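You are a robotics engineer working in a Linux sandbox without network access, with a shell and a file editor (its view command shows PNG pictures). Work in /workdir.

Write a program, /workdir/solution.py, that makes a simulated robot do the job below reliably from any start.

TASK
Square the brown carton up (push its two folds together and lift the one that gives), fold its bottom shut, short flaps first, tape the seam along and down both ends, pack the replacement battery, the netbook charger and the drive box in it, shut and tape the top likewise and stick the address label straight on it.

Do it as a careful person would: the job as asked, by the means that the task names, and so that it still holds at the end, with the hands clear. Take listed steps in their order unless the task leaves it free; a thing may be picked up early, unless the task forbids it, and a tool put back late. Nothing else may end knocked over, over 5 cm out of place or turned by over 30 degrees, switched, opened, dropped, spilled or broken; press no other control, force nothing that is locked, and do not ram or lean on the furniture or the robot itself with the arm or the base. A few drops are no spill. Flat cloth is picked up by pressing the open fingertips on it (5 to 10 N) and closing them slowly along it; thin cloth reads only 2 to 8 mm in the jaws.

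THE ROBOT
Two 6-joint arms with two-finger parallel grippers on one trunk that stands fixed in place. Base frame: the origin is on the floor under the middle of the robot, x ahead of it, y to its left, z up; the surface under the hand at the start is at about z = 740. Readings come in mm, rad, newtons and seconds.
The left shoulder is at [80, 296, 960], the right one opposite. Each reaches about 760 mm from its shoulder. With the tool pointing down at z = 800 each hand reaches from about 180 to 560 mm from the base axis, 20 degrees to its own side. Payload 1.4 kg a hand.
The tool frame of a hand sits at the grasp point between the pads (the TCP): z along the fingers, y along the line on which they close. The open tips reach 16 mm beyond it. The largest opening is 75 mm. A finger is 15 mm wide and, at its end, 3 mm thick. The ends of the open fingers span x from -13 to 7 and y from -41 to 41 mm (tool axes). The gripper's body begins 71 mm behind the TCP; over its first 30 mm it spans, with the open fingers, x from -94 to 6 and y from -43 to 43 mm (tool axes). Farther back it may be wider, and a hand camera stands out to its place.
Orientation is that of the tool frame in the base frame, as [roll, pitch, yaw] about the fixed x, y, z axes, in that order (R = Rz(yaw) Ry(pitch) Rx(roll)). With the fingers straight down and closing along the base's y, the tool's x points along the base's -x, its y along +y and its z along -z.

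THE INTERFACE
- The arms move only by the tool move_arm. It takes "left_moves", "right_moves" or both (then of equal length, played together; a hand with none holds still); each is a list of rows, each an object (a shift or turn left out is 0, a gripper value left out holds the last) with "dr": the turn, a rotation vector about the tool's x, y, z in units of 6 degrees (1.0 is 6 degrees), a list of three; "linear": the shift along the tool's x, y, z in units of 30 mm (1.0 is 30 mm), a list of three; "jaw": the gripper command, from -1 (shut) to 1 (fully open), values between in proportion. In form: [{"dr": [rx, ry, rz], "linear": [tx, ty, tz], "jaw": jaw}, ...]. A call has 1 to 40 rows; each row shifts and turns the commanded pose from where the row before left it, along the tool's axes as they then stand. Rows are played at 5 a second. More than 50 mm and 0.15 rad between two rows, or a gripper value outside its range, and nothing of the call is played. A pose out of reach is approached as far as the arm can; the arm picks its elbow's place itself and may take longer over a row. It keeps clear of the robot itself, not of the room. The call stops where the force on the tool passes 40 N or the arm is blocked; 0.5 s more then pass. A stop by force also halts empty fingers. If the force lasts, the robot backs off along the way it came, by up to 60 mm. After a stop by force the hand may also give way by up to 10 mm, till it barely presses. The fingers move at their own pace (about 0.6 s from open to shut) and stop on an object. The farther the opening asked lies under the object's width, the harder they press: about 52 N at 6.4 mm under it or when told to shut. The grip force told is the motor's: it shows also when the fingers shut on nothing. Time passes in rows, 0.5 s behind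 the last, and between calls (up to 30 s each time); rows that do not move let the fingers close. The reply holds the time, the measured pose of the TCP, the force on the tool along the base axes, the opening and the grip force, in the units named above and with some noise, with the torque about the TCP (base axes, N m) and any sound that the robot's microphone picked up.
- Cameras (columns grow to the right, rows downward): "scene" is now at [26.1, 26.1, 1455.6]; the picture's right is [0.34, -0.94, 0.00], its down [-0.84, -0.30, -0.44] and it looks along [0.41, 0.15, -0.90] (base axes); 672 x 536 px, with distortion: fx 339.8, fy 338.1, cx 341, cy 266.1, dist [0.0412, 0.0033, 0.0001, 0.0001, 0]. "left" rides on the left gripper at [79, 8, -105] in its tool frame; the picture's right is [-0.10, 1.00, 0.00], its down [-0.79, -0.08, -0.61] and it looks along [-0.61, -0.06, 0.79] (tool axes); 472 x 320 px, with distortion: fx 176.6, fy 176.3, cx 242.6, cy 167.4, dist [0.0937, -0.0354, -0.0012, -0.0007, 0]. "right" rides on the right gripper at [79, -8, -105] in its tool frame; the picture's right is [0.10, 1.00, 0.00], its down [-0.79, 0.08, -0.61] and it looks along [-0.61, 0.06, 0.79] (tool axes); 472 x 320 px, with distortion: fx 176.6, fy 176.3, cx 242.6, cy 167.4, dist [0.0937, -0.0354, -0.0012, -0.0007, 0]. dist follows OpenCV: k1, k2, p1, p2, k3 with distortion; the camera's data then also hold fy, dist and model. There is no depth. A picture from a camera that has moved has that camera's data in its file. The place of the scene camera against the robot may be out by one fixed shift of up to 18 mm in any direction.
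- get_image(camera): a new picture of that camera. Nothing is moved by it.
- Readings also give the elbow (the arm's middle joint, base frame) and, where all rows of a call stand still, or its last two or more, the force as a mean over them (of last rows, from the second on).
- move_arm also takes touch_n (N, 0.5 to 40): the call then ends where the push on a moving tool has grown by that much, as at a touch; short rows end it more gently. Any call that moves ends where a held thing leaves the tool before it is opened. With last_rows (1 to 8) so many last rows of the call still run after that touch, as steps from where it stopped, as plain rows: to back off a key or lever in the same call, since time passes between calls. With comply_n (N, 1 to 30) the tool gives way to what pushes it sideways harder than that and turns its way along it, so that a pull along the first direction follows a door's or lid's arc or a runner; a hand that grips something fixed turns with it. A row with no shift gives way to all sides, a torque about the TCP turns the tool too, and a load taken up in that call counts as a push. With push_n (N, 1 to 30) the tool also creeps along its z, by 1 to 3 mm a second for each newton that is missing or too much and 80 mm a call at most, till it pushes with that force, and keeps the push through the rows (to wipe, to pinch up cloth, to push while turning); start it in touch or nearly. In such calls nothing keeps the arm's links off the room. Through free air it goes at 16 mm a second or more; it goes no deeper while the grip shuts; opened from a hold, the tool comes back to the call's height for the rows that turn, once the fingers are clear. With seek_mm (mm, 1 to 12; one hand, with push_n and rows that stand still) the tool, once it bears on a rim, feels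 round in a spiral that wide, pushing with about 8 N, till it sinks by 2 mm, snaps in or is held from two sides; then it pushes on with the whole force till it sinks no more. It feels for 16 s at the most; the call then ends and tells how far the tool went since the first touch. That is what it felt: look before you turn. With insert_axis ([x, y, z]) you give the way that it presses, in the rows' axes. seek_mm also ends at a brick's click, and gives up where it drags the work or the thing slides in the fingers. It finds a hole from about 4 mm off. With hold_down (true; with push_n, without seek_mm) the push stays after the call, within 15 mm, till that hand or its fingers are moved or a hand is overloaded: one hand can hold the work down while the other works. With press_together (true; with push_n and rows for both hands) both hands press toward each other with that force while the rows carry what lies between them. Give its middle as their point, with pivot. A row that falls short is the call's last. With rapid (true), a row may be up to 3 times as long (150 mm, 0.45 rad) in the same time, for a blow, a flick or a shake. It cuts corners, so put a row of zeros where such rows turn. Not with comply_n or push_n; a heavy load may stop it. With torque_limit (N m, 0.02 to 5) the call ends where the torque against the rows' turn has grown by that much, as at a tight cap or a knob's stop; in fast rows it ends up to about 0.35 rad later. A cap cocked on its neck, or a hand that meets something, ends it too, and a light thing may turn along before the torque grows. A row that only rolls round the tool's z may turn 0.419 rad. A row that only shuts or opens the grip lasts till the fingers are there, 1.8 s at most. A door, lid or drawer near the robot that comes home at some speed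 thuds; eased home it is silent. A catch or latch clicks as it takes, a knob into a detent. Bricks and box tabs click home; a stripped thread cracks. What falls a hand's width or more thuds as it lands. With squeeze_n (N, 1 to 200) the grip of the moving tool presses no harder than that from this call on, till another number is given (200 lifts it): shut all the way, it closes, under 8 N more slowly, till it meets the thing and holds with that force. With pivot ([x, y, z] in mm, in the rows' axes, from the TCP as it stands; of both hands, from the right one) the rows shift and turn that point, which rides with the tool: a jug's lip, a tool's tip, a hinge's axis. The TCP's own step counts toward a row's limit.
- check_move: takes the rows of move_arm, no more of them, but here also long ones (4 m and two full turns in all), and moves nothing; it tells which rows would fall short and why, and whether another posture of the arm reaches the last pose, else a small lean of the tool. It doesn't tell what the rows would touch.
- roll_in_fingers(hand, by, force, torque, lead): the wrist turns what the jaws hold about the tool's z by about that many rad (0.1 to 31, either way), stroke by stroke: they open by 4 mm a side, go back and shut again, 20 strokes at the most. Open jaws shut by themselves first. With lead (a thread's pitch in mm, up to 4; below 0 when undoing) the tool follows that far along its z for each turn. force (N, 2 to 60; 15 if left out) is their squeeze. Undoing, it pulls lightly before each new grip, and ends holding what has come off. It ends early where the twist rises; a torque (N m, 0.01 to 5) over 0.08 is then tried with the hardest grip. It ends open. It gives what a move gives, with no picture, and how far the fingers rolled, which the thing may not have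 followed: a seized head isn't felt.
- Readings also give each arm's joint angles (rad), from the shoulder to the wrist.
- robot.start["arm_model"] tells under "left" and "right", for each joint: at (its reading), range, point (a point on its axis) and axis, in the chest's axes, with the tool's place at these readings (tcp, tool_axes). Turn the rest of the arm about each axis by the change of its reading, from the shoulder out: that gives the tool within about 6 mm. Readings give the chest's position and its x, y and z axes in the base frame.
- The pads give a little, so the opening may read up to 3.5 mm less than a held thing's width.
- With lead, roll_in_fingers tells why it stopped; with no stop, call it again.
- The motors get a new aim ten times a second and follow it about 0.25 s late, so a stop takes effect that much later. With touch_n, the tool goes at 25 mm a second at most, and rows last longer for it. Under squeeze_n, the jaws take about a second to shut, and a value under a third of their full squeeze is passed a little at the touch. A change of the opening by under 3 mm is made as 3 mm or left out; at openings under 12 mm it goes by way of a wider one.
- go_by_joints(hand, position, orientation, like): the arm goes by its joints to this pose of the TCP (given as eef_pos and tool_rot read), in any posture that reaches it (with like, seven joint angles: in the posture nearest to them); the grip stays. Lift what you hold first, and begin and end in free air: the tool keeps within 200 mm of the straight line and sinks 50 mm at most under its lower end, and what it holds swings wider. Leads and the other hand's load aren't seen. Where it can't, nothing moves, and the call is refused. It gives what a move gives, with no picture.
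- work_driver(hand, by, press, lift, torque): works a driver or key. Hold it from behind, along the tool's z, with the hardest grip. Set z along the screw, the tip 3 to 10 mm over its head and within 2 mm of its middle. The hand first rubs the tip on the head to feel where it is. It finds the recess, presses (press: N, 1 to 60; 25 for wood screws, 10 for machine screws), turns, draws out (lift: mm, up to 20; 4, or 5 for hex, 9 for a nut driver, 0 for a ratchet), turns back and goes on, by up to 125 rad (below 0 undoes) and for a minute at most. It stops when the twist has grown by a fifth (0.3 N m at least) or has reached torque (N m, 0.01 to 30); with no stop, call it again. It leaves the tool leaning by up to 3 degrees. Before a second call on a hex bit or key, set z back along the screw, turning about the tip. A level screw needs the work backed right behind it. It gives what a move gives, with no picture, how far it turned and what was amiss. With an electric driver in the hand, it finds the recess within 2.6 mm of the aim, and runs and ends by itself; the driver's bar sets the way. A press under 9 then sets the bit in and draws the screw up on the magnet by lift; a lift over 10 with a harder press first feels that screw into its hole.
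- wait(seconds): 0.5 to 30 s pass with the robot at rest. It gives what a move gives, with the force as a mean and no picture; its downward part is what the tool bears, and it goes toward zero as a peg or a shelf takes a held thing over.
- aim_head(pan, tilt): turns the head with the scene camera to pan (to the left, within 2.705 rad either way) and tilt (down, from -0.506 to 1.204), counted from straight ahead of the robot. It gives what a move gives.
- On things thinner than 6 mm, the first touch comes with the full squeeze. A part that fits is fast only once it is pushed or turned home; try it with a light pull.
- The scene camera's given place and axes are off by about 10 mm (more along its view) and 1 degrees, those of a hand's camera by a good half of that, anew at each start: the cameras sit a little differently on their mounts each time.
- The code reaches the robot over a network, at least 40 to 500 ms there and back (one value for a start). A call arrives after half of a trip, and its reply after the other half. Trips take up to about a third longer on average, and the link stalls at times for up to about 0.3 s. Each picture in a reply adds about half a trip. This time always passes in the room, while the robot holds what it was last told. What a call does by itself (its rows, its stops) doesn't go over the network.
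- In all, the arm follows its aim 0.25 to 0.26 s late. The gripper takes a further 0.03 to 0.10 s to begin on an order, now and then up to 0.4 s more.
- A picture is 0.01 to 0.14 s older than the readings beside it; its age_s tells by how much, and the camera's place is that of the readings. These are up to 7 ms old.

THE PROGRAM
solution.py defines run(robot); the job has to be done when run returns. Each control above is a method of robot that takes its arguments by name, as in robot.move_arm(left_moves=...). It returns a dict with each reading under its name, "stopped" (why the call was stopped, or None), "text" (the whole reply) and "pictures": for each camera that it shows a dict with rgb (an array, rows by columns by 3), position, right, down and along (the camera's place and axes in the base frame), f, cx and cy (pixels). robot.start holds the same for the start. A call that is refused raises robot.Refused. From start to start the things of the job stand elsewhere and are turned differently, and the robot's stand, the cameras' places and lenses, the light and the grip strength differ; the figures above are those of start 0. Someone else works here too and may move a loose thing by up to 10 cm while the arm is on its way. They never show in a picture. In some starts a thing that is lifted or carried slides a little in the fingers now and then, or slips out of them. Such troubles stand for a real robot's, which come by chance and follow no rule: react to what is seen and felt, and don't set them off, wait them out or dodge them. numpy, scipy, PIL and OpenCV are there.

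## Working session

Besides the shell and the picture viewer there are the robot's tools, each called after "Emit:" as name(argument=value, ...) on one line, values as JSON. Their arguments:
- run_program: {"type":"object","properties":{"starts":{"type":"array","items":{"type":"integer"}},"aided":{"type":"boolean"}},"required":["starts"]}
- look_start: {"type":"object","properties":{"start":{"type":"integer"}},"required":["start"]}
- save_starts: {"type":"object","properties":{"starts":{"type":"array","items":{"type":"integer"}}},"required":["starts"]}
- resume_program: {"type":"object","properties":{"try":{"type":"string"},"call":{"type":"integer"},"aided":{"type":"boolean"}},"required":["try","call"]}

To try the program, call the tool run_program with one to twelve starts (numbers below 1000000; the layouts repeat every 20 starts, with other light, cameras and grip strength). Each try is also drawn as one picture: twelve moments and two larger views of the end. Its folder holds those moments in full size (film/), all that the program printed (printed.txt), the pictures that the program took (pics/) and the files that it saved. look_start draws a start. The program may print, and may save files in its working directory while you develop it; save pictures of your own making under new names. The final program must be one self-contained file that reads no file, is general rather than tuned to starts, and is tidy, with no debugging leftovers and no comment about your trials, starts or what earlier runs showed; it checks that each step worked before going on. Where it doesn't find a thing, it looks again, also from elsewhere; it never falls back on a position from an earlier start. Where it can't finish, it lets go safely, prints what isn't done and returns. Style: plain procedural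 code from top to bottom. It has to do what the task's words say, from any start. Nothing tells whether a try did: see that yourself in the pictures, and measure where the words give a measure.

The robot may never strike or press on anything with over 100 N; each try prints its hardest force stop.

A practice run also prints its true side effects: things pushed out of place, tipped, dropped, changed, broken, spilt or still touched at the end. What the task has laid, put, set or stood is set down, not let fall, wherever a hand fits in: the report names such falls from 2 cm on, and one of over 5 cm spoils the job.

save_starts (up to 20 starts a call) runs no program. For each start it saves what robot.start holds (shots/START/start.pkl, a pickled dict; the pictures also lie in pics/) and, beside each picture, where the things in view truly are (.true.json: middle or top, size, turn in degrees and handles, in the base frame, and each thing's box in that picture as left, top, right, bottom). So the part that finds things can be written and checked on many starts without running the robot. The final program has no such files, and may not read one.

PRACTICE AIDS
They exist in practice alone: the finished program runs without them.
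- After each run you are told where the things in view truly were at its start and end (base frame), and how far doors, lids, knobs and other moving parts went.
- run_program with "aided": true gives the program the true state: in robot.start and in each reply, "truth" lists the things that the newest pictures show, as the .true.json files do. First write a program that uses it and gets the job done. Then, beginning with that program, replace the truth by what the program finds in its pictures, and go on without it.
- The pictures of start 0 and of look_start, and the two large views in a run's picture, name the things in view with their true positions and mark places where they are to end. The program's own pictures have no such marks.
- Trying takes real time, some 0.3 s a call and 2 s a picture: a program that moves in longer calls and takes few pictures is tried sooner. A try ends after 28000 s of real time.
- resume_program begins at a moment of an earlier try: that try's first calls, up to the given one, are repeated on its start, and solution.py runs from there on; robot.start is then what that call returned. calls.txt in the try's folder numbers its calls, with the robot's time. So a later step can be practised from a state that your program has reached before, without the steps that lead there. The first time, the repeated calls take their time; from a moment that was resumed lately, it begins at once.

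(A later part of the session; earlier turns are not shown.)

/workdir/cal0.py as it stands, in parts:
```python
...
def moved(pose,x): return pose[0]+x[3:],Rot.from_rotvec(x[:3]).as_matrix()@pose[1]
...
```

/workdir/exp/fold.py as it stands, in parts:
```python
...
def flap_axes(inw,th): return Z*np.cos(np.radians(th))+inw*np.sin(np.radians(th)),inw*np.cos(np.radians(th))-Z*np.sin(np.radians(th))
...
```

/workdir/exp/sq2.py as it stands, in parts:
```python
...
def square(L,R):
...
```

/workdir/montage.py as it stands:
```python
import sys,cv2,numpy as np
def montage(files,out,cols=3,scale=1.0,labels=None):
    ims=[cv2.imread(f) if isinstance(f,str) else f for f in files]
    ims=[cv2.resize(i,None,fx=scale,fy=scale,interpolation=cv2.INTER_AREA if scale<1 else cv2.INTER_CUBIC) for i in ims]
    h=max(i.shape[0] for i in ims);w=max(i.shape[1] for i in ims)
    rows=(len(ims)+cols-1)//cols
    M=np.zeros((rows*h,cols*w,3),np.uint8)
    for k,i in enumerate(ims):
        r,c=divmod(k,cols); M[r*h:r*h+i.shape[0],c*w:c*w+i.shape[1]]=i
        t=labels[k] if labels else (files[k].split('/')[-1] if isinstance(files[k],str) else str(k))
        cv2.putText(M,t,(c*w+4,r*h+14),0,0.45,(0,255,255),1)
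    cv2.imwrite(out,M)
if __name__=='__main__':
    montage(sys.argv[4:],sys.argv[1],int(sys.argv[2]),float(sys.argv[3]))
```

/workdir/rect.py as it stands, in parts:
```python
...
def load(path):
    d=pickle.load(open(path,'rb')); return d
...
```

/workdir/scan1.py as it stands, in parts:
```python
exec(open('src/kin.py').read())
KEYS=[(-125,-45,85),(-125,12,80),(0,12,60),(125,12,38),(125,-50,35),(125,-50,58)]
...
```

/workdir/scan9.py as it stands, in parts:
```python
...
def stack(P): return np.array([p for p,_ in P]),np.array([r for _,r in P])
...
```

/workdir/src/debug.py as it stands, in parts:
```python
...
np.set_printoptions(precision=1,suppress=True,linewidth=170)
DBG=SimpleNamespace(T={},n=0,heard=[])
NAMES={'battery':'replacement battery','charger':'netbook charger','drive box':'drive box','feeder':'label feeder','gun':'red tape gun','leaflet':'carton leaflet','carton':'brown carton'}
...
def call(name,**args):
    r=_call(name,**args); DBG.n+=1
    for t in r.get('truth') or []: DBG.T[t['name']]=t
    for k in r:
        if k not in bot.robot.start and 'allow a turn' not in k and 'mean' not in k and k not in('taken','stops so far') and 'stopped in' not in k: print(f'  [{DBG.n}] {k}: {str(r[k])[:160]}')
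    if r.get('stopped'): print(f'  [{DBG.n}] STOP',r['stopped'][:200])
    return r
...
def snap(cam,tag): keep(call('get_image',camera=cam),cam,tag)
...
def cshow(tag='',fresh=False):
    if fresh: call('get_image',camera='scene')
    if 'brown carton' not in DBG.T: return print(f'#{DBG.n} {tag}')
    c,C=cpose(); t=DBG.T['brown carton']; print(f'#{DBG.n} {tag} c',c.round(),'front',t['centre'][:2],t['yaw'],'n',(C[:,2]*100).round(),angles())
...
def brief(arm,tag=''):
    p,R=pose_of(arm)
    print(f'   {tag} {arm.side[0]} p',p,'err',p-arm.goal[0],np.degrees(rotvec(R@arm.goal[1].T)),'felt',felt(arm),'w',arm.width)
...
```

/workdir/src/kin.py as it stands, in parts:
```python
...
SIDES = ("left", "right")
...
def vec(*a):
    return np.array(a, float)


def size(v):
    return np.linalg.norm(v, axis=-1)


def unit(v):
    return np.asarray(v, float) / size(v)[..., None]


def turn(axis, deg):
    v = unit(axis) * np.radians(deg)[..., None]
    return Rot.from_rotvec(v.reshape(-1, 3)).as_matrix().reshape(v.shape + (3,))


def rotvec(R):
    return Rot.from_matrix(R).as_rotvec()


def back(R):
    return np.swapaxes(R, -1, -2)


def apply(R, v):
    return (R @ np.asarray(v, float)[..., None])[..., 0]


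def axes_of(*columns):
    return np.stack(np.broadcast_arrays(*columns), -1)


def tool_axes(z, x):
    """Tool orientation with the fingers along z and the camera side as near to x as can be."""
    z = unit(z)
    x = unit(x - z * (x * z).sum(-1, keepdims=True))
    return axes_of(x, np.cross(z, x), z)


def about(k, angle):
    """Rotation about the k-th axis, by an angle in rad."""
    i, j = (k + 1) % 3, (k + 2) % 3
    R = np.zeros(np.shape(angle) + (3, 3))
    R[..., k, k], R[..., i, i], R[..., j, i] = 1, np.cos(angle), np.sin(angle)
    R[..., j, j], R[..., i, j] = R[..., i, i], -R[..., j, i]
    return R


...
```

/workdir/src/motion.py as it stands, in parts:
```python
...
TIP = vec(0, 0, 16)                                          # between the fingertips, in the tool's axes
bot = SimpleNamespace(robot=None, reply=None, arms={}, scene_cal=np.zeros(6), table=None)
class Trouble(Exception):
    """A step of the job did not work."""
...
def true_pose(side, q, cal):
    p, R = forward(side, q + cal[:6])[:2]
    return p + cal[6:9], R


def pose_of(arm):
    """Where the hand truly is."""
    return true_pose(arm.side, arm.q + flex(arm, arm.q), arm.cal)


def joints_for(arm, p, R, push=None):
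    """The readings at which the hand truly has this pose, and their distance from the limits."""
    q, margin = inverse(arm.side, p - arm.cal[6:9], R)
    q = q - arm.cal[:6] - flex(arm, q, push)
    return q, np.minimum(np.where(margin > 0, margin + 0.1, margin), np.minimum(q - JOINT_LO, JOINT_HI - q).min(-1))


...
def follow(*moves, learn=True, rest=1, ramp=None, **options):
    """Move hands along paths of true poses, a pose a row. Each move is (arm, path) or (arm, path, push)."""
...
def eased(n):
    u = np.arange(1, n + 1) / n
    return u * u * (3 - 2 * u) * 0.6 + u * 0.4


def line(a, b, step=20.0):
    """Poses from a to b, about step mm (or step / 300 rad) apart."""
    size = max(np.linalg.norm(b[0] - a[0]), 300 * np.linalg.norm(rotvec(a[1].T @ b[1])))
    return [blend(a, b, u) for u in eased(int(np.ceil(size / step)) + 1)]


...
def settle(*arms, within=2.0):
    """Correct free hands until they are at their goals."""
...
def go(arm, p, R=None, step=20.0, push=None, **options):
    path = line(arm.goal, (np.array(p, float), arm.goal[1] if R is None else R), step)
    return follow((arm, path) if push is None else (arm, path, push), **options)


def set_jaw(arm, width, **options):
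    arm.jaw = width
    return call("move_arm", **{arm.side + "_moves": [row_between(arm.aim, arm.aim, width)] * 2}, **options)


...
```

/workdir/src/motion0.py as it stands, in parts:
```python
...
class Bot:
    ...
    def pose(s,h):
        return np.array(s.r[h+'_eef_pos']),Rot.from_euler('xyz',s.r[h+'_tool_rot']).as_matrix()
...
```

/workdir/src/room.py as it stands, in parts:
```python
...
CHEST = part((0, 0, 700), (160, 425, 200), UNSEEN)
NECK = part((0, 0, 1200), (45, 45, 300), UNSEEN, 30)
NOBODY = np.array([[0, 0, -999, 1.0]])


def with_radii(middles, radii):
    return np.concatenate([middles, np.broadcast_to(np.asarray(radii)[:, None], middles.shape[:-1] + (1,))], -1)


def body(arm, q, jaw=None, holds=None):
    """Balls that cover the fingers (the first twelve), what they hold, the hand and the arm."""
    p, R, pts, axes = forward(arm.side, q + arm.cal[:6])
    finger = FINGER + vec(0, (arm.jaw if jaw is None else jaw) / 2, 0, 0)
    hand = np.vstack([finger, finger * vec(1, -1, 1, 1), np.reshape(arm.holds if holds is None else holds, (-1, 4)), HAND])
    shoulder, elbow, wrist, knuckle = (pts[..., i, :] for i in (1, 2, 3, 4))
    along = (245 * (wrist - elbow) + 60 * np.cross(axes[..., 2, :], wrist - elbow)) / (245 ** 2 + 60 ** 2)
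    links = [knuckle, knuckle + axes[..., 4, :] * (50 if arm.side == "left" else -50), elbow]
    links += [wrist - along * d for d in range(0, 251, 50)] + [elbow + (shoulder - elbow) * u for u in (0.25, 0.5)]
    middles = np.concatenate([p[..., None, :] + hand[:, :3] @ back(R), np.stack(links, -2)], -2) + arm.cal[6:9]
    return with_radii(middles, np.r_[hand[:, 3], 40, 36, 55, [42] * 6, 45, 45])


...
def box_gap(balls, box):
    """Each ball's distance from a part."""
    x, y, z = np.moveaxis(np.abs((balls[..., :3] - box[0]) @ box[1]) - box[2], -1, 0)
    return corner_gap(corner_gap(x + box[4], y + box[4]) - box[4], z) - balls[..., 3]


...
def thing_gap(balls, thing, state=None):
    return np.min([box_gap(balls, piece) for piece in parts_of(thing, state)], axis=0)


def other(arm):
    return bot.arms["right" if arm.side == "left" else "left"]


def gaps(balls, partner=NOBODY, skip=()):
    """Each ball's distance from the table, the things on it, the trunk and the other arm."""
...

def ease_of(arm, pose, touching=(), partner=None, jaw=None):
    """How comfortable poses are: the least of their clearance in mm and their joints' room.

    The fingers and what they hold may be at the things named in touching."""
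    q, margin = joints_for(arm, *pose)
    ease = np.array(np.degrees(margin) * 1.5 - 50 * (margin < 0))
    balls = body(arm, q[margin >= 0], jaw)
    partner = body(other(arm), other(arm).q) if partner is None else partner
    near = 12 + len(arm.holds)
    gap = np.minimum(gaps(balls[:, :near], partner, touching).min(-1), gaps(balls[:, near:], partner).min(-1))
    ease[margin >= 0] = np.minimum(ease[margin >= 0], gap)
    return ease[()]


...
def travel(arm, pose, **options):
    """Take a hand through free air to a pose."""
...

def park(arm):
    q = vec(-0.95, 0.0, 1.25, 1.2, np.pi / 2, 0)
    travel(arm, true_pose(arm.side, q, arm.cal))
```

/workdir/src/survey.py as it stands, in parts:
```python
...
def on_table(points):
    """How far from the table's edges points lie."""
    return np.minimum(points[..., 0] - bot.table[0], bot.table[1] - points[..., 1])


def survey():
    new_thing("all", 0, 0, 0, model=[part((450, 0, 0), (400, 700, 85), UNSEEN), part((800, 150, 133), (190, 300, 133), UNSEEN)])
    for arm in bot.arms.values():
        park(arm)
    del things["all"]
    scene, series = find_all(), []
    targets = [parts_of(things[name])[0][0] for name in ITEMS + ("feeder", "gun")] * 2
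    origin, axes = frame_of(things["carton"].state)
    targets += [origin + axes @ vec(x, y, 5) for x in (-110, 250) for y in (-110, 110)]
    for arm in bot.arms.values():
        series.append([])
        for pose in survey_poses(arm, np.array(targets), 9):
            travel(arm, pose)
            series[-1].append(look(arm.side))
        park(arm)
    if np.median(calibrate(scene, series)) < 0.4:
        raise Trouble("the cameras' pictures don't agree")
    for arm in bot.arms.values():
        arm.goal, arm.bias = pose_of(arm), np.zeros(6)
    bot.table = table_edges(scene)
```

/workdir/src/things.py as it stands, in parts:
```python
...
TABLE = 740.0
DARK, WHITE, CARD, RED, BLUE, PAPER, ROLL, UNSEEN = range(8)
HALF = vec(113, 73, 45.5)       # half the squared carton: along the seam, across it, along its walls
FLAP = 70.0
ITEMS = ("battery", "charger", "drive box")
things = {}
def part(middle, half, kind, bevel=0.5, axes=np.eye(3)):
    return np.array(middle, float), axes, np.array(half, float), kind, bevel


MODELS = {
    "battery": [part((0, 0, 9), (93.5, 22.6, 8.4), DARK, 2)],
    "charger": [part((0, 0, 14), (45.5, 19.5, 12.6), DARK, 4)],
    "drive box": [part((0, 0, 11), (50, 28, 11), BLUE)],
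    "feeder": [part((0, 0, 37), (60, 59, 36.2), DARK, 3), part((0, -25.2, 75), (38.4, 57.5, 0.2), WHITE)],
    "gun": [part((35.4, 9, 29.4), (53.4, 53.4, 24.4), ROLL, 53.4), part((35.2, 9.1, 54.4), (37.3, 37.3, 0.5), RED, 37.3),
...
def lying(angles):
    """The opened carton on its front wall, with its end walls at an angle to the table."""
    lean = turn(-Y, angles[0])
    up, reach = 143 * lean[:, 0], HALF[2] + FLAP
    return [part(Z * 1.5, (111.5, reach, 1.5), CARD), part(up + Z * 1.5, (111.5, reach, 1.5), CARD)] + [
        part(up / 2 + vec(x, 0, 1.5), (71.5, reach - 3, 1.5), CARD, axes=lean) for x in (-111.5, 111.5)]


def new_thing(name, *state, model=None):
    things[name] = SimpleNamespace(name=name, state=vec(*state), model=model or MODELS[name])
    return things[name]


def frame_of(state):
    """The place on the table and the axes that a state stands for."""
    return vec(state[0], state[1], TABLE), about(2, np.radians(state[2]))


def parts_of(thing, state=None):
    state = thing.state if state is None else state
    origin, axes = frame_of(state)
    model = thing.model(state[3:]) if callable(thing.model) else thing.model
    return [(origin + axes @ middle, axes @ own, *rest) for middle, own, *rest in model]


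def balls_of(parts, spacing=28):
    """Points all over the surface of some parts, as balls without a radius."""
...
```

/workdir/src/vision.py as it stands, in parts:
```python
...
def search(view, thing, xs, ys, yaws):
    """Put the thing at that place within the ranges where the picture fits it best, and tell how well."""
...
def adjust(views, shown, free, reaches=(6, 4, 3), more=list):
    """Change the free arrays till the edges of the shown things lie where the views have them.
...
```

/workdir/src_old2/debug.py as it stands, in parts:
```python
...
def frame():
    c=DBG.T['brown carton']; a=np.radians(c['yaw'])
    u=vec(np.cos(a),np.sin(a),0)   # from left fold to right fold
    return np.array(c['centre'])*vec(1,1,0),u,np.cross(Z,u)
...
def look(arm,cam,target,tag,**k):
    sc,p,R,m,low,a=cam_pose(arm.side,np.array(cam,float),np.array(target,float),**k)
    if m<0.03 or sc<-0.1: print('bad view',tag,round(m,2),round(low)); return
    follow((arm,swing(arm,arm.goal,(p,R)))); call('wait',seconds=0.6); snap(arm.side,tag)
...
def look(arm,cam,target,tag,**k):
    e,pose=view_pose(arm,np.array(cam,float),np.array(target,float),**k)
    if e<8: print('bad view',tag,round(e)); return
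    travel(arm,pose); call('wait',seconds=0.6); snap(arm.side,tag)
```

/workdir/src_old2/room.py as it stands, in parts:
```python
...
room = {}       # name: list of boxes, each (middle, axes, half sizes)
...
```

Emit:
resume_program(try="045_start33", call=61, aided=true)

```text
start 33: the program ran to its end; ended at 247 s after 35 calls; force stops 0; side effects: none; picture: runs/046_start33/film.png
truly, at the start (base frame, mm): brown carton middle [249.0, 105.0, 742.0], turned -74.0 degrees; replacement battery middle [371.0, 323.0, 749.0], turned 168.0 degrees; brown carton inside top [211.0, 94.0, 813.0], turned -74.0 degrees; netbook charger middle [498.0, 48.0, 754.0], turned 109.0 degrees; drive box middle [516.0, 206.0, 751.0], turned 175.0 degrees; address label middle [506.0, -178.0, 815.0], turned -98.0 degrees; brown carton back wall middle [287.0, -30.0, 751.0], turned to 178.0 degrees (shut 90.0, open 0.0); brown carton back bottom flap middle [209.0, -52.0, 751.0], turned to 0.0 degrees (shut 90.0, open 0.0); brown carton back top flap middle [366.0, -8.0, 751.0], turned to 0.0 degrees (shut 90.0, open 0.0); brown carton left top flap middle [313.0, 165.0, 748.0], turned to 0.0 degrees (shut 90.0, open 0.0); brown carton front bottom flap middle [171.0, 83.0, 742.0], turned to 0.0 degrees (shut 90.0, open 0.0); brown carton left wall middle [238.0, 143.0, 748.0], turned to 2.0 degrees (shut 90.0, open 0.0); brown carton front top flap middle [328.0, 127.0, 742.0], turned to 0.0 degrees (shut 90.0, open 0.0); brown carton left bottom flap middle [164.0, 122.0, 748.0], turned to 0.0 degrees (shut 90.0, open 0.0); label feeder middle [531.0, -182.0, 777.0], turned -98.0 degrees; red tape gun middle [460.0, -357.0, 769.0], turned 2.0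 degrees
truly, at the end (base frame, mm): brown carton middle [269.0, 122.0, 742.0], turned -75.0 degrees; replacement battery middle [371.0, 323.0, 749.0], turned 168.0 degrees; brown carton inside top [231.0, 111.0, 813.0], turned -75.0 degrees; netbook charger middle [488.0, 90.0, 754.0], turned 110.0 degrees; drive box middle [462.0, 211.0, 751.0], turned 175.0 degrees; address label middle [506.0, -178.0, 815.0], turned -98.0 degrees; folded blue t-shirt middle [313.0, -680.0, 771.0], turned -89.0 degrees; folded grey t-shirt middle [305.0, -688.0, 750.0], turned -91.0 degrees
truly, parts that move: brown carton back wall turns from 90 (shut) to 0 (open) degrees: 178 at the start, 178 to 178 on the way, 178 at the end; brown carton back bottom flap turns from 90 (shut) to 0 (open) degrees: 0 at the start, 0 to 0 on the way, 0 at the end; brown carton back top flap turns from 90 (shut) to 0 (open) degrees: 0 at the start, 0 to 0 on the way, 0 at the end; brown carton left top flap turns from 90 (shut) to 0 (open) degrees: 0 at the start, 0 to 0 on the way, 0 at the end; brown carton front bottom flap turns from 90 (shut) to 0 (open) degrees: 0 at the start, 0 to 0 on the way, 0 at the end; brown carton left wall turns from 90 (shut) to 0 (open) degrees: 2 at the start, 2 to 2 on the way, 2 at the end; brown carton front top flap turns from 90 (shut) to 0 (open) degrees: 0 at the start, 0 to 0 on the way, 0 at the end; brown carton left bottom flap turns from 90 (shut) to 0 (open) degrees: 0 at the start, 0 to 0 on the way, 0 at the end
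   pressed r p [297.   51.2 772.6] err [1.6 1.8 7.6] [ 0.5 -0.3 -0. ] felt [-0.2  0.3 -8.9] w 74.8
   dragged r p [303.8  53.6 773.1] err [-6.5 -5.8  8.1] [-1.1  1.9  1.5] felt [ 2.7  2.4 -9.5] w 74.8
   dragged r p [320.8  66.6 772.7] err [-4.5 -2.8  7.7] [-0.3  1.3  1.4] felt [ 2.5  2.  -8.9] w 75.0
#72 0.75 0.72 carton true [269.0, 122.0, 742.0] -75.0 0 mine [271.4 126.9 -74.5]
   pressed l p [515.7 212.2 780.4] err [ 1.6 -2.   3.1] [-0.2 -0.5 -0.5] felt [ 0.1  0.1 -6. ] w 0.0
   dragged l p [508.2 213.5 781.2] err [14.  -0.7  3.9] [-0.2 -3.   0.5] felt [-3.5 -0.1 -4.5] w 0.0
   dragged l p [485.8 212.4 781.3] err [11.6 -1.8  4. ] [-0.7 -2.4  0.2] felt [-3.1  0.3 -5. ] w 0.0
#85 0.87 1.00 drive box true [462.0, 211.0, 751.0] 175.0 0 mine [465.6 218.3  -5. ]
   pressed l p [496.2  52.5 787.3] err [ 0.7 -0.3  4. ] [-0.  -0.4 -0.2] felt [ 0.1 -0.2 -6.2] w 0.0
   dragged l p [498.8  65.8 788.2] err [ 3.2 -7.   4.8] [-1.7 -1.  -0.8] felt [-0.1  3.  -5.8] w 0.0
   dragged l p [501.3  86.4 788.1] err [ 5.8 -6.4  4.8] [-1.4 -1.4 -0.8] felt [-0.2  2.7 -5.7] w 0.0
#96 0.99 1.00 charger true [488.0, 90.0, 754.0] 110.0 0 mine [490.7  95.2 109.6]
```

```bash
cd /workdir
python3 - <<'E'
s=open('src/things.py').read()
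s=s.replace('''def new_thing(''','''def flap_axes(inward, angle):
    """The way a flap points when it is folded in by an angle, and the way it moves on."""
    c, s = np.cos(np.radians(angle)), np.sin(np.radians(angle))
    return Z * c + inward * s, inward * c - Z * s


def hinges(rim):
    """Middle, inward direction and half length of the hinges of the two short and the two long upper flaps."""
    return [(Z * (rim - 4) - way * 111.5, way, 68) for way in (X, -X)] + [(Z * rim - way * 71.5, way, 110) for way in (Y, -Y)]


def standing(state):
    """The carton on end: state is the height of its rim and the angles of its upper flaps."""
    parts = [part(Z * state[0] / 2, (113, 73, state[0] / 2), CARD)]
    for (hinge, inward, half), angle in zip(hinges(state[0]), state[1:]):
        along, onward = flap_axes(inward, angle)
        parts.append(part(hinge + along * FLAP / 2, (FLAP / 2, half, 1.5), CARD, axes=axes_of(along, np.cross(onward, along), onward)))
    return parts


def new_thing(''')
s=s.replace('''    return vec(state[0], state[1], TABLE), about(2, np.radians(state[2]))
''','''    return state[..., :3] * vec(1, 1, 0) + Z * TABLE, about(2, np.radians(state[..., 2]))


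def placed(state, pose):
    """A pose that is given in the frame of a state, in the base frame."""
    origin, axes = frame_of(state)
    return origin + apply(axes, pose[0]), axes @ pose[1]


def placed_balls(state, balls):
    origin, axes = frame_of(state)
    return with_radii(origin[..., None, :] + balls[:, :3] @ back(axes), balls[:, 3])


def with_radii(middles, radii):
    return np.concatenate([middles, np.broadcast_to(np.asarray(radii)[:, None], middles.shape[:-1] + (1,))], -1)
''')
open('src/things.py','w').write(s)
s=open('src/room.py').read()
a=s.index("def with_radii"); b=s.index("def body(")
s=s[:a]+s[b:]
s=s.replace('''def ease_of(arm, pose, touching=(), partner=None, jaw=None):''','''def ease_of(arm, pose, touching=(), partner=None, jaw=None, without=()):''')
s=s.replace('''    The fingers and what they hold may be at the things named in touching."""''','''    The fingers and what they hold may be at the things named in touching; those named in without don't count."""''')
s=s.replace('''partner, touching).min(-1), gaps(balls[:, near:], partner).min(-1))''','''partner, touching + without).min(-1), gaps(balls[:, near:], partner, without).min(-1))''')
s=s.replace('''def park(arm):
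    q = vec(-0.95, 0.0, 1.25, 1.2, np.pi / 2, 0)
    travel(arm, true_pose(arm.side, q, arm.cal))''','''def park(*arms):
    for arm in arms:
        if np.abs(arm.q - PARKED).max() > 0.15:
            travel(arm, true_pose(arm.side, PARKED, arm.cal))''')
s=s.replace('''NOBODY =''','''PARKED = vec(-0.95, 0.0, 1.25, 1.2, np.pi / 2, 0)
NOBODY =''')
open('src/room.py','w').write(s)
s=open('src/survey.py').read()
s=s.replace('''    for arm in bot.arms.values():
        park(arm)
    del''','''    park(*bot.arms.values())
    del''')
open('src/survey.py','w').write(s)
s=open('src/kin.py').read()
s=s.replace('''def about(k''','''def stacked(poses):
    return np.array([p for p, _ in poses]), np.array([R for _, R in poses])


def grid_of(*ranges):
    """Every combination of values from the ranges, one in each row."""
    return np.stack(np.meshgrid(*ranges, indexing="ij"), -1).reshape(-1, len(ranges)).astype(float)


def about(k''')
open('src/kin.py','w').write(s)
E
cat > src/handle.py <<'E'

# ---------------------------------------------------------------- finding, sliding and carrying things

def locate(name, camera="scene", spread=()):
    """Find a thing anew, also where it has been moved. Tells how far it lay from where it was thought to be.

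    spread tells how unsure its own angles are."""
    thing = things[name]
    expected, spread = thing.state.copy(), np.r_[12, 12, 8, spread, np.full(9, 0.01)][:len(thing.state)]
    for attempt, camera in enumerate((camera, "scene")):
        if attempt:
            park(*[arm for arm in bot.arms.values() if not len(arm.holds)])
        view, found = look(camera), []
        for reach, turns in ((0, ()), (125, np.arange(-48, 49, 6)), (300, np.arange(-90, 90, 7.5)))[:2 + attempt]:
            thing.state = expected.copy()
            if reach:
                search(view, thing, expected[0] + vec(-reach, reach), expected[1] + vec(-reach, reach), expected[2] + turns)
            fit = adjust([view], [thing], [(thing.state, thing.state.copy(), spread)], (8, 5, 3))[0]
            found.append((fit - reach / 1500, thing.state))
            if fit > 0.65:
                break
        fit, thing.state = max(found, key=lambda one: one[0])
        if fit > 0.4:
            return apart(thing.state, expected)
    thing.state = expected
    raise Trouble("the %s is not to be seen" % name)


def apart(a, b):
    """The distance between two states, with a degree counted as 1.5 mm."""
    return size((a[..., :3] - b[..., :3]) * vec(1, 1, 1.5))


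def tip_pose(point, R, at=TIP):
    return point - apply(R, at), R


def backed(pose, by):
    """A pose drawn back along the fingers."""
    return pose[0] - pose[1][..., 2] * by, pose[1]


def raised(pose, by):
    return pose[0] + Z * by, pose[1]


def reach(arm, pose):
    travel(arm, pose)
    settle(arm)


def press(arm, path, push):
    """Follow a path in touch with something."""
    return follow((arm, path, push), learn=False)


def let_off(arm, by):
    """Stop pushing and leave from where the hand has got to."""
    here = pose_of(arm)
    press(arm, [here] * 2 + line(here, (here[0] + by, here[1]), 12), np.zeros(3))


def tools(tilts, turns=30, rolls=30):
    """Tool orientations at these angles from straight down, leaning to all sides and rolled all ways."""
    return np.array([turn(Z, az) @ turn(-Y, tilt) @ turn(Z, roll) @ tool_axes(-Z, X) for tilt in tilts
                     for az in (range(0, 360, turns) if tilt else (0,)) for roll in range(0, 360, rolls)])


def tilt_of(R):
    return np.degrees(np.arccos(np.clip(-R[..., 2, 2], -1, 1)))


def slide(name, goal, spots, jaw):
    """Slide a flat thing to a goal state by pressing the fingertips on one of some spots of its top."""
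    thing = things[name]
    R = tools((0, 15, 30, 42))
    R = R[np.abs(R[:, 2, 1]) * jaw < 1]
    options = [tip_pose(spot + Z * 7.5 * np.abs(R[:, 2, :1]), R) for spot in spots]
    p, R = (np.concatenate(one) for one in zip(*options))
    for _ in range(3):
        ends = np.array([thing.state, goal])[:, None]
        ease = {side: np.minimum(ease_of(arm, placed(ends, (p, R)), (name, "table"), NOBODY, jaw).min(0), 20) - tilt_of(R) / 8
                for side, arm in bot.arms.items()}
        arm = bot.arms[max(SIDES, key=lambda side: ease[side].max())]
        k = ease[arm.side].argmax()
        if ease[arm.side][k] < -4:
            raise Trouble("the %s is out of reach" % name)
        park(other(arm))
        arm.jaw = jaw
        reach(arm, raised(placed(thing.state, (p[k], R[k])), 50))
        if locate(name, arm.side) > 25:
            continue
        start, end = placed(thing.state, (p[k], R[k])), placed(goal, (p[k], R[k]))
        go(arm, *raised(start, 8), step=10)
        press(arm, line(arm.goal, start, 4) + [start] * 2, -Z * 5)
        press(arm, line(start, end, 7), -Z * 5 + unit(end[0] - start[0] + 1e-6) * 2.5)
        for _ in range(2):
            p_off, R_off = end[0] - pose_of(arm)[0], end[1] @ pose_of(arm)[1].T
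            press(arm, line(arm.goal, (arm.goal[0] + p_off * vec(1, 1, 0), turn(Z, np.degrees(rotvec(R_off)[2])) @ arm.goal[1]), 4), arm.push)
        press(arm, [pose_of(arm)] * 2, -Z * 4)
        let_off(arm, Z * 50)
        thing.state = goal.copy()
        locate(name, arm.side)
        if apart(thing.state, goal) < 14:
            break
E
cat > src/square.py <<'E'

# ---------------------------------------------------------------- squaring the carton up and standing it on end
# In the frame of the flat or lying carton, x runs from its left fold to its right one and the flaps to be shut next
# point along -y.

CAMERA_NEAR = tool_axes(-Z, -Y)
FOLD_JAW = 50.0
OUTER_TIP = vec(0, -FOLD_JAW / 2, 16)       # the finger that bears on the right fold


def at_left_fold(x, z):
    return tip_pose(vec(x - 113, 0, z), turn(Y, -30) @ CAMERA_NEAR)


def at_right_fold(angle, x=0.0, z=0.0):
    """The right hand at the rising fold, when the end walls stand at an angle."""
    fold = vec(110 + x, 0, z) + 140 * turn(-Y, angle)[:, 0] + np.interp(angle, [0, 90], [0, 3]) * X - np.interp(angle, [20, 90], [0, 4]) * Z
    return tip_pose(fold, turn(Y, np.interp(angle, [20, 90], [18, 3])) @ CAMERA_NEAR, OUTER_TIP)


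def fork_poses(camera_side, depth=161.0):
    """The hand with its jaws round the lying carton's upper flap, shut on it, and holding the carton clear of the table."""
    hinge, R = vec(0, -HALF[2], 144.5), turn(X, -50) @ tool_axes(Y, X * camera_side)
    along, across = R[:, 2], turn(X, -50) @ Z
    around = hinge + vec(0, -11, 5) - 16 * along - 29 * across, R
    shut = hinge - 28 * along + Z * 10, R
    return [backed(around, 45), around, shut, raised(shut, np.array([depth, 144.5]) @ vec(0.77, 0.64) - 144.5)]


def hanging_pose(camera_side, rim):
    """The hand that holds the standing carton by the long flap on its -y side."""
    R = turn(X, -85) @ tool_axes(Y, X * camera_side)
    return vec(0, -71.5, rim) - 28 * R[:, 2], R


def least_ease(arm, states, poses, jaw, touching=("table",), partner=NOBODY):
    """The least ease of poses in the carton's frame, for each of its states. The carton and the items don't count."""
    return ease_of(arm, placed(states[:, None], stacked(poses)), touching, partner, jaw, ITEMS + ("carton",)).min(1)


def room_for(states, balls):
    """How clear balls in the carton's frame are of what can't be moved, and how many items they meet, for each state."""
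    balls = placed_balls(states, balls)
    return (gaps(balls, skip=ITEMS + ("carton", "table")).min(1),
            sum(thing_gap(balls, things[name]).min(1) < 12 for name in ITEMS if name in things))


def squaring_space():
    sides = [part((-135, 0, 30), (25, 25, 30), CARD), part((272, 0, 30), (22, 25, 30), CARD)]
    return balls_of(MODELS["carton"][:2] + sides + sum((lying([angle]) for angle in (30, 60, 90, 135)), []), 40)


def squaring_place():
    """A place near the flat carton's where it can be squared up and taken by its flap."""
    left, right = bot.arms.values()
    now = things["carton"].state
    states = now + np.vstack([np.zeros(3), grid_of(range(-60, 121, 15), range(-80, 81, 20), (-12, 0, 12, 24))])
    clear, in_way = room_for(states, squaring_space())
    ease = np.min([clear + 3, 40 + on_table(placed_balls(states, balls_of(MODELS["carton"][:2], 300))).min(1) * (states[:, 0] < now[0]),
                   least_ease(left, states, [at_left_fold(-8, 2)], 0),
                   least_ease(right, states, [at_right_fold(angle, 6, 8) for angle in (0, 45, 90, 138)], FOLD_JAW),
                   least_ease(right, states, fork_poses(-1), 58)], axis=0)
    score = np.minimum(ease, 14) - 2 * in_way - apart(states, now) / 25 - 3 * (apart(states, now) > 0)
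    return states[score.argmax()]


def open_carton(force):
    """Push the folds together and lift the right one, then press the walls over. Tells whether the carton opened."""
    left, right = bot.arms.values()
    carton = things["carton"]
    left.jaw, right.jaw, right.point = 0, FOLD_JAW, OUTER_TIP
    for _ in range(3):
        reach(left, placed(carton.state, at_left_fold(-8, 45)))
        reach(right, placed(carton.state, at_right_fold(0, 8, 45)))
        if locate("carton", "right") < 20:
            break
    state = carton.state.copy()
    along = frame_of(state)[1][:, 0]

    def both(left_pose, right_pose, force=0.0, hold=0):
        ends = placed(state, left_pose), placed(state, right_pose)
        follow(*[(arm, line(arm.goal, end, 4) + [end] * hold, along * force * way)
                 for arm, end, way in zip((left, right), ends, (1, -1))], learn=False, rest=2)

    def height(arm):
        p, R = pose_of(arm)
        return (p + R @ arm.point)[2] - TABLE

    follow((left, line(left.goal, placed(state, at_left_fold(-7, 15)), 10)), (right, line(right.goal, placed(state, at_right_fold(0, 7, 15)), 10)))
    settle(left, right)
    both(at_left_fold(-7, -7), at_right_fold(0, 7, -8))
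    low, high = height(left) + 1.5, height(right) + 8
    both(at_left_fold(-7, low + 3), at_right_fold(0, 7, high + 3))
    both(at_left_fold(-6, low), at_right_fold(0, 6, high))
    settle(left, right, within=1.0)
    for push, lift in ((6, 0), (force - 1, 0), (force, 10), (force, 20)):
        both(at_left_fold(0, low), at_right_fold(0, 0, high + lift), push, 2)
        cshow('lift',DBG.aid)
    last, level = 10, high - 6
    for angle, push, down in ((15, 14, 0), (25, 8, 0), (45, 6, 0), (70, 5, 0), (90, 5, 0.6), (100, 6, 2)):
        way = frame_of(state)[1] @ unit(unit(-220 * X - 140 * turn(-Y, angle)[:, 0]) - Z * down)
        path = [placed(state, at_right_fold(a, 0, level)) for a in np.arange(last + 2.5, angle + 1, 2.5)]
        follow((left, [left.goal] * len(path), -along * push * (way @ along)), (right, path, way * push), learn=False)
        last = angle
        cshow('th%d'%angle,DBG.aid); brief(right); brief(left)
        if angle == 45 and abs((pose_of(right)[0] - right.goal[0] - pose_of(left)[0] + left.goal[0]) @ along) > 25:
            follow(*[(arm, [pose_of(arm)] * 3, np.zeros(3)) for arm in (left, right)], learn=False)
            go(right, *placed(state, at_right_fold(0, 5, high)), step=6, learn=False)
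            for arm, way in ((right, along), (left, -along)):
                let_off(arm, way * 12 + Z * 45)
            return False
    let_off(left, -along * 25 + Z * 40)
    go(left, left.goal[0] - along * 90 + Z * 90)
    press(right, [placed(state, at_right_fold(a, 0, level)) for a in np.arange(102.5, 139, 2.5)], -Z * 5)
    cshow('over',DBG.aid); brief(right)
    call("wait", seconds=3)
    press(right, [placed(state, at_right_fold(a, 0, level)) for a in np.arange(135, 92, -2.5)], -Z)
    let_off(right, along * 15 + Z * 50)
    right.point = TIP
    new_thing("carton", *state, 90, model=lying)
    return True


def stand_up(goal, rim, depth):
    """Take the lying carton by its upper flap and stand it at a goal with this flap on top."""
    arm, carton = bot.arms["right"], things["carton"]
    park(other(arm))
    arm.jaw = 58
    above, around, shut, lifted = fork_poses(-1, depth)
    for _ in range(3):
        reach(arm, placed(carton.state, above))
        if locate("carton", arm.side, [3]) < 20:
            break
    state = carton.state.copy()
    state[:2] += frame_of(state)[1][:2, 0] * 143 * np.cos(np.radians(state[3]))
    go(arm, *placed(state, above), step=8)
    go(arm, *placed(state, around), step=8)
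    settle(arm)
    cshow('around',DBG.aid); snap('right','around')
    arm.jaw = 0
    follow((arm, line(arm.goal, placed(state, shut), 5)), ramp=58, learn=False, squeeze_n=25)
    set_jaw(arm, 0)
    cshow('shut',DBG.aid); print(arm.width); snap('right','shut')
    if not 0.5 < arm.width < 8:
        set_jaw(arm, 58)
        go(arm, *placed(state, above), step=8, learn=False)
        return False
    go(arm, *placed(state, lifted), step=10, learn=False)
    cshow('lifted',DBG.aid)
    down = placed(goal, hanging_pose(-1, rim))
    go(arm, *raised(down, 30), step=10)
    settle(arm)
    cshow('hang',DBG.aid); snap('scene','hang')
    go(arm, *raised(down, -1), step=5, learn=False)
    cshow('down',DBG.aid); brief(arm)
    set_jaw(arm, 24)
    go(arm, *backed(pose_of(arm), 75), step=10)
    new_thing("carton", *goal, rim, 0, 0, 0, 0, model=standing)
    return True
E
echo "kin motion things room vision survey handle square" > parts.txt
sed -i "s/DBG=SimpleNamespace(T={},n=0,heard=\[\])/DBG=SimpleNamespace(T={},n=0,aid=False)/" src/debug.py
cat > layouts.py <<'E'
"""true layouts from the runs' and shots' truth"""
import json
def layout(s):
    T={}
    for f in sorted(glob.glob(f'/workdir/shots/{s}/pics/*.true.json')):
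        for t in json.load(open(f))['things']: T[t['name']]=t
    for r in sorted(glob.glob('/workdir/runs/*_start*/')):
        if int(r[:-1].split('start')[1])%20==s:
            for f in glob.glob(r+'scene0.pkl')+glob.glob(r+'v00[0-9]_scene.pkl'):
                for t in pickle.load(open(f,'rb')).get('truth') or []: T[t['name']]=t
    things.clear()
    for n,full in NAMES.items():
        if full in T: new_thing(n,*T[full]['centre'][:2],T[full]['yaw'])
    if 'leaflet' in things: bot.table=(max(205,things['leaflet'].state[0]-600),things['leaflet'].state[1]+260)
    return [n for n in NAMES if n not in things]
E
cat > t8.py <<'E'
exec(open('off.py').read()); exec(open('layouts.py').read())
for s in range(20): print(s,layout(s),things['leaflet'].state if 'leaflet' in things else '')
E
python3 t8.py
```

```text
0 ['feeder'] [701. 211. -87.]
1 ['feeder', 'gun', 'leaflet'] 
2 [] [708.  96. -90.]
3 ['leaflet'] 
4 [] [709.  70. -90.]
5 ['leaflet'] 
6 ['leaflet'] 
7 ['feeder'] [725.  79. -91.]
8 ['carton'] [709. 170. -90.]
9 ['leaflet'] 
10 ['leaflet'] 
11 ['leaflet'] 
12 ['leaflet'] 
13 ['leaflet'] 
14 ['leaflet'] 
15 ['feeder', 'leaflet'] 
16 ['feeder', 'gun', 'leaflet'] 
17 ['leaflet'] 
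18 ['feeder', 'gun', 'leaflet'] 
19 ['leaflet'] 
```

```bash
cd /workdir; export OMP_NUM_THREADS=1 OPENBLAS_NUM_THREADS=1; cat > layouts.py <<'E'
"""layouts as perceived in earlier runs"""
def layout(s):
    things.clear()
    for r in sorted(glob.glob('/workdir/runs/*_start*/ck_survey.pkl'))[::-1]:
        if int(r.split('start')[1].split('/')[0])%20==s:
            d=pickle.load(open(r,'rb')); bot.table=d['bot']['table']
            for n,t in d['things'].items(): new_thing(n,*t['state'])
            return True
    if not os.path.exists(f'/workdir/tmp/ba{s}.pkl'): return False
    for n,st in pickle.load(open(f'/workdir/tmp/ba{s}.pkl','rb'))['states'].items(): new_thing(n.replace('flat ',''),*st)
    bot.table=(max(205,things['leaflet'].state[0]-600),things['leaflet'].state[1]+260); return True
def top_view(extra=(),label=''):
    k=.3; im=np.full((int(750*k),int(1150*k),3),255,np.uint8); px=lambda p:np.int32(np.round(np.c_[(500-p[:,1])*k,(850-p[:,0])*k]))
    cv2.polylines(im,[px(np.array([[bot.table[0],-700],[bot.table[0],bot.table[1]],[900,bot.table[1]]]))],0,(150,150,150)); cv2.polylines(im,[px(np.array([[160,-425],[160,425]]))],0,(0,0,0))
    for parts,col in [(parts_of(t),{'carton':(30,100,160),'gun':(0,0,255),'feeder':(0,140,0)}.get(n,(0,0,0))) for n,t in things.items()]+list(extra):
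        for p in parts: cv2.polylines(im,[cv2.convexHull(px(balls_of([p])))],1,col,1)
    cv2.putText(im,label,(2,im.shape[0]-3),0,.38,(0,0,200)); return im
E
cat > t8.py <<'E'
exec(open('off.py').read()); exec(open('layouts.py').read())
for s in range(20):
    if layout(s):
        t0=time.time(); S=squaring_place(); st=S[None]; now=things['carton'].state
        print(s,things['leaflet'].state.round(),now.round(),(S-now).round(),*room_for(st,squaring_space()),least_ease(L,st,[at_left_fold(-8,2)],0),least_ease(R,st,[at_right_fold(a,6,8) for a in (0,45,90,138)],50),*[least_ease(R,st,[p],58) for p in fork_poses(-1)],'%.1fs'%(time.time()-t0))
E
python3 t8.py
```

```text
0 [699. 205. -87.] [259.  30. -83.] [105. -20.  24.] [-7.1] [0] [13.5] [16.6] [21.3] [23.9] [25.7] [25.7] 0.7s
1 [800. 199. -86.] [503.  36. -82.] [-60. -80.  12.] [-3.1] [0] [54.1] [-50.7] [23.6] [25.6] [27.1] [27.1] 0.6s
2 [711.  90. -90.] [312. -76. -90.] [ 15. -80.  12.] [-1.] [0] [24.7] [0.2] [2.4] [-2.4] [19.2] [19.2] 0.6s
4 [718.  74. -90.] [266. -74. -65.] [ 90. -60. -12.] [7.8] [0] [49.7] [8.4] [9.8] [16.] [20.5] [20.5] 0.6s
5 [764. 115. -90.] [ 389.  -11. -105.] [ 45. -60.  24.] [-36.] [0] [54.2] [12.7] [0.5] [5.5] [9.] [9.] 0.6s
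6 [813.  17. -90.] [ 403. -142.  -86.] [-30.   0.  12.] [13.6] [0] [54.2] [31.4] [23.1] [17.4] [31.9] [34.6] 0.6s
9 [764.  67. -89.] [291. -13. -73.] [ 75. -80.   0.] [14.2] [1] [49.6] [34.3] [10.] [15.5] [19.] [19.] 0.6s
11 [806.   6. -88.] [ 476. -161.  -93.] [-60.   0.  12.] [27.4] [0] [54.4] [17.7] [24.7] [25.] [29.2] [29.2] 0.5s
12 [705. 233. -94.] [ 290.   37. -103.] [120. -80.  24.] [-36.] [1] [54.] [10.9] [-56.4] [-50.5] [3.7] [3.7] 0.6s
13 [710. 114. -92.] [256. 104. -75.] [ 90. -60.  12.] [-27.6] [1] [3.7] [-28.3] [0.2] [5.] [8.5] [8.5] 0.6s
17 [769.  72. -90.] [377. -78. -90.] [-15. -20.  24.] [0.3] [0] [27.5] [23.4] [24.7] [20.1] [34.7] [35.4] 0.7s
```

```bash
cd /workdir; export OMP_NUM_THREADS=1 OPENBLAS_NUM_THREADS=1; cat > t9.py <<'E'
exec(open('off.py').read())
for yaw in (-105,-90,-75,-60):
  for y in (-100,0,100):
    st=np.array([(x,y,yaw) for x in range(280,401,20)],float)
    print(yaw,y,'fork R',*[least_ease(R,st,fork_poses(c),58).round() for c in (-1,1)],'L',least_ease(L,st,fork_poses(1),58).round())
st=vec(320,0,-90)
for p in fork_poses(-1):
    q,m=joints_for(R,*placed(st,p)); B=body(R,q,58); g=box_gap(B,CHEST); n=box_gap(B,NECK); print(np.degrees(q).round(),g.min(),g.argmin(),B[g.argmin()],n.min(),n.argmin())
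E
python3 t9.py
```

```text
-105 -100 fork R [-138. -138. -141. -140. -137. -128. -119.] [-27. -17.  -8.  12.  24.  37.  51.] L [-109. -102.  -96.  -89.  -84.  -78.  -73.]
-105 0 fork R [-130. -137. -142. -142. -139. -141. -134.] [-27. -16.  -8.  12.  24.  26.  28.] L [-107.  -97.  -87.  -79.  -71.  -65.  -59.]
-105 100 fork R [-126. -131. -137. -142. -140. -141. -143.] [-80. -77. -74. -71. -68. -71. -75.] L [-99. -81. -66. -55.   4.  11.  17.]
-90 -100 fork R [-140. -132. -118. -106.  -95.  -85.  -77.] [-27. -17. -16.   4.  20.  31.  46.] L [-142. -138. -132. -126. -120. -114. -109.]
-90 0 fork R [-141. -136. -128. -120. -112. -104.  -97.] [-31. -17. -16.   4.  20.  31.  46.] L [-141. -136. -128. -120. -112. -104.  -97.]
-90 100 fork R [-142. -138. -132. -126. -120. -114. -109.] [-30. -17. -15.   4.  20.  29.  30.] L [-140. -132. -118. -106.  -95.  -85.  -77.]
-75 -100 fork R [-99. -81. -66. -55.   4.  11.  17.] [-27. -17. -13.   4.  18.  33.  44.] L [-126. -131. -137. -142. -140. -141. -143.]
-75 0 fork R [-107.  -97.  -87.  -79.  -71.  -65.  -59.] [-34. -17. -13.   4.  18.  33.  49.] L [-130. -137. -142. -142. -139. -141. -134.]
-75 100 fork R [-109. -102.  -96.  -89.  -84.  -78.  -73.] [-33. -19. -13.   4.  19.  33.  49.] L [-138. -138. -141. -140. -137. -128. -119.]
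-60 -100 fork R [-16.  -8.  12.  17.  21.  25.  31.] [-26. -16.  -8.  10.  18.  27.  31.] L [ -99. -103. -108. -112. -116. -121. -125.]
-60 0 fork R [-61. -51.   6.  13.  19.  24.  28.] [-26. -16.  -8.  10.  18.  32.  49.] L [-102. -108. -113. -119. -125. -130. -136.]
-60 100 fork R [-71. -64. -58. -53.   2.   7.  11.] [-26. -16.  -8.  10.  18.  32.  49.] L [-108. -116. -124. -131. -139. -140. -142.]
[ 82.   0. 128.  45. 130. 170.] 0.40853017843680917 8 [163.9  -9.5 911.8  12. ] 15.246192664151167 20
[ 76.   4. 133.  31. 129. 162.] -15.44781351474271 10 [161.4  -9.4 900.6  17. ] 42.08908030524405 23
[ 71.   1. 129.  35. 128. 155.] 26.047822857828912 10 [187.   -9.3 933.5  17. ] 64.65918554390473 23
[ 71.  -4. 116.  52. 128. 155.] 88.0610563329718 9 [204.5 -15.4 994.1  16. ] 64.66112765784473 23
```

```bash
cd /workdir; export OMP_NUM_THREADS=1 OPENBLAS_NUM_THREADS=1; python3 - <<'E'
s=open('src/square.py').read()
a=s.index("def fork_poses"); b=s.index("def least_ease")
s=s[:a]+'''def forked(camera_side, angle, far, clear=0.0):
    """The hand that holds the carton by its upper flap, tipped by an angle about its middle, whose far end is far from that."""
    middle = Z * (far * np.sin(np.radians(angle)) + 73 * np.cos(np.radians(angle)) + clear)
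    R = turn(X, -max(50, angle - 5)) @ tool_axes(Y, X * camera_side)
    return backed((middle + turn(X, -angle) @ vec(0, -HALF[2], 71.5), R), 28)


def fork_poses(camera_side, far=115.5):
    """The hand before the lying carton's upper flap, with its jaws round it, shut on it, and on its way up."""
    R = forked(camera_side, 0, far)[1]
    around = vec(0, -HALF[2] - 11, 149.5) - 16 * R[:, 2] - 29 * turn(X, -50) @ Z, R
    return [backed(around, 45), around] + [forked(camera_side, angle, far, min(angle / 3, 22)) for angle in range(5, 91, 5)]


'''+s[b:]
s=s.replace('''grid_of(range(-60, 121, 15), range(-80, 81, 20), (-12, 0, 12, 24))])''','''grid_of(range(-120, 121, 15), range(-100, 101, 20), range(-24, 25, 12))])''')
s=s.replace('''clear + 3, 40 + on_table(placed_balls(states, balls_of(MODELS["carton"][:2], 300))).min(1) * (states[:, 0] < now[0]),''','''clear + 3, 55 + on_table(placed_balls(states, balls_of(MODELS["carton"][:2], 300))).min(1) * (states[:, 0] < now[0]),''')
s=s.replace('''                   least_ease(right, states, fork_poses(-1), 58)], axis=0)''','''                   np.maximum(least_ease(right, states, fork_poses(1)[:21:3] + fork_poses(1)[1:2], 58),
                              least_ease(left, states, fork_poses(-1)[:21:3] + fork_poses(-1)[1:2], 58)) + 6], axis=0)''')
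a=s.index("def stand_up")
s=s[:a]+'''def states_between(a, b, step=8.0):
    return a[:3] + (b[:3] - a[:3]) * eased(int(apart(a, b) / step) + 2)[:, None]


def fork_choice(goal, far):
    """The arm, the side of its camera and the goal state with which the carton is best stood up."""
    state, options = things["carton"].state[:3], []
    for arm in bot.arms.values():
        for camera_side in (1, -1):
            for yaw in state[2] + (goal[2] - state[2]) % 180 - vec(0, 180):
                way = states_between(state, vec(*goal[:2], yaw), 30)
                ease = min(least_ease(arm, state[None], fork_poses(camera_side, far), 58).min(),
                           least_ease(arm, way, [forked(camera_side, 90, far, 22)], 0).min(),
                           least_ease(arm, way[-1:], [backed(forked(camera_side, 90, far), 60)], 24).min())
                options.append((ease - abs(yaw - state[2]) / 50, arm, camera_side, way[-1]))
    return max(options, key=lambda option: option[0])


def stand_up(goal, far):
    """Take the lying carton by its upper flap and stand it at a goal with this flap on top."""
    carton = things["carton"]
    for _ in range(3):
        ease, arm, camera_side, goal = fork_choice(goal, far)
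        print(ease,arm.side,camera_side,goal)
        above, around, shut, *rising = fork_poses(camera_side, far)
        park(other(arm))
        arm.jaw = 58
        reach(arm, placed(carton.state, above))
        if locate("carton", arm.side, [3]) < 20:
            break
    state = carton.state[:3] + np.r_[frame_of(carton.state)[1][:2, 0] * 143 * np.cos(np.radians(carton.state[3])), 0]
    go(arm, *placed(state, above), step=8)
    go(arm, *placed(state, around), step=8)
    settle(arm)
    cshow('around',DBG.aid); snap(arm.side,'around')
    arm.jaw = 0
    follow((arm, line(arm.goal, placed(state, shut), 5)), ramp=58, learn=False, squeeze_n=25)
    set_jaw(arm, 0)
    cshow('shut',DBG.aid); print(arm.width); snap(arm.side,'shut')
    if not 0.5 < arm.width < 8:
        set_jaw(arm, 58)
        go(arm, *placed(state, above), step=8, learn=False)
        return False
    follow((arm, [placed(state, pose) for pose in rising]), learn=False)
    cshow('lifted',DBG.aid)
    follow((arm, [placed(one, rising[-1]) for one in states_between(state, goal)]))
    settle(arm)
    cshow('hang',DBG.aid); snap('scene','hang')
    go(arm, *placed(goal, forked(camera_side, 90, far, -1)), step=5, learn=False)
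    cshow('down',DBG.aid); brief(arm)
    set_jaw(arm, 24)
    go(arm, *backed(pose_of(arm), 60), step=10)
    new_thing("carton", *goal, far + HALF[2], 0, 0, 0, 0, model=standing)
    return True
'''
open('src/square.py','w').write(s)
E
cat > t8.py <<'E'
exec(open('off.py').read()); exec(open('layouts.py').read()); ims=[]
for s in range(20):
    if layout(s):
        t0=time.time(); S=squaring_place(); st=S[None]; now=things['carton'].state
        print(s,now.round(),(S-now).round(),*room_for(st,squaring_space()),least_ease(L,st,[at_left_fold(-8,2)],0),least_ease(R,st,[at_right_fold(a,6,8) for a in (0,45,90,138)],50),least_ease(R,st,fork_poses(1),58),least_ease(L,st,fork_poses(-1),58),'%.1fs'%(time.time()-t0))
E
python3 t8.py
```

```text
0 [259.  30. -83.] [ 90.  40. -12.] [23.9] [1] [53.9] [16.9] [-89.5] [13.2] 1.7s
1 [503.  36. -82.] [-120.  -60.   12.] [20.3] [0] [53.9] [24.1] [-64.9] [-78.] 1.5s
2 [312. -76. -90.] [ 30.   0. -12.] [15.2] [0] [54.1] [18.9] [12.1] [-91.6] 1.5s
4 [266. -74. -65.] [ 90. -20. -12.] [12.9] [0] [49.7] [35.8] [16.5] [-105.2] 1.6s
5 [ 389.  -11. -105.] [-15. -40.   0.] [18.7] [0] [54.2] [40.1] [2.5] [-91.7] 1.6s
6 [ 403. -142.  -86.] [0. 0. 0.] [22.2] [0] [54.3] [34.3] [15.5] [-161.5] 1.3s
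9 [291. -13. -73.] [ 60. -20. -24.] [45.1] [0] [54.] [42.7] [5.5] [-69.7] 1.5s
11 [ 476. -161.  -93.] [-15.   0.   0.] [25.6] [0] [36.1] [20.4] [-64.9] [-204.1] 1.4s
12 [ 290.   37. -103.] [60.  0.  0.] [21.6] [1] [54.] [25.3] [-68.5] [9.1] 1.4s
13 [256. 104. -75.] [ 90. -20. -24.] [31.9] [1] [54.] [21.8] [-96.] [10.7] 1.5s
17 [377. -78. -90.] [0. 0. 0.] [32.7] [0] [54.1] [22.7] [10.3] [-109.3] 1.6s
```

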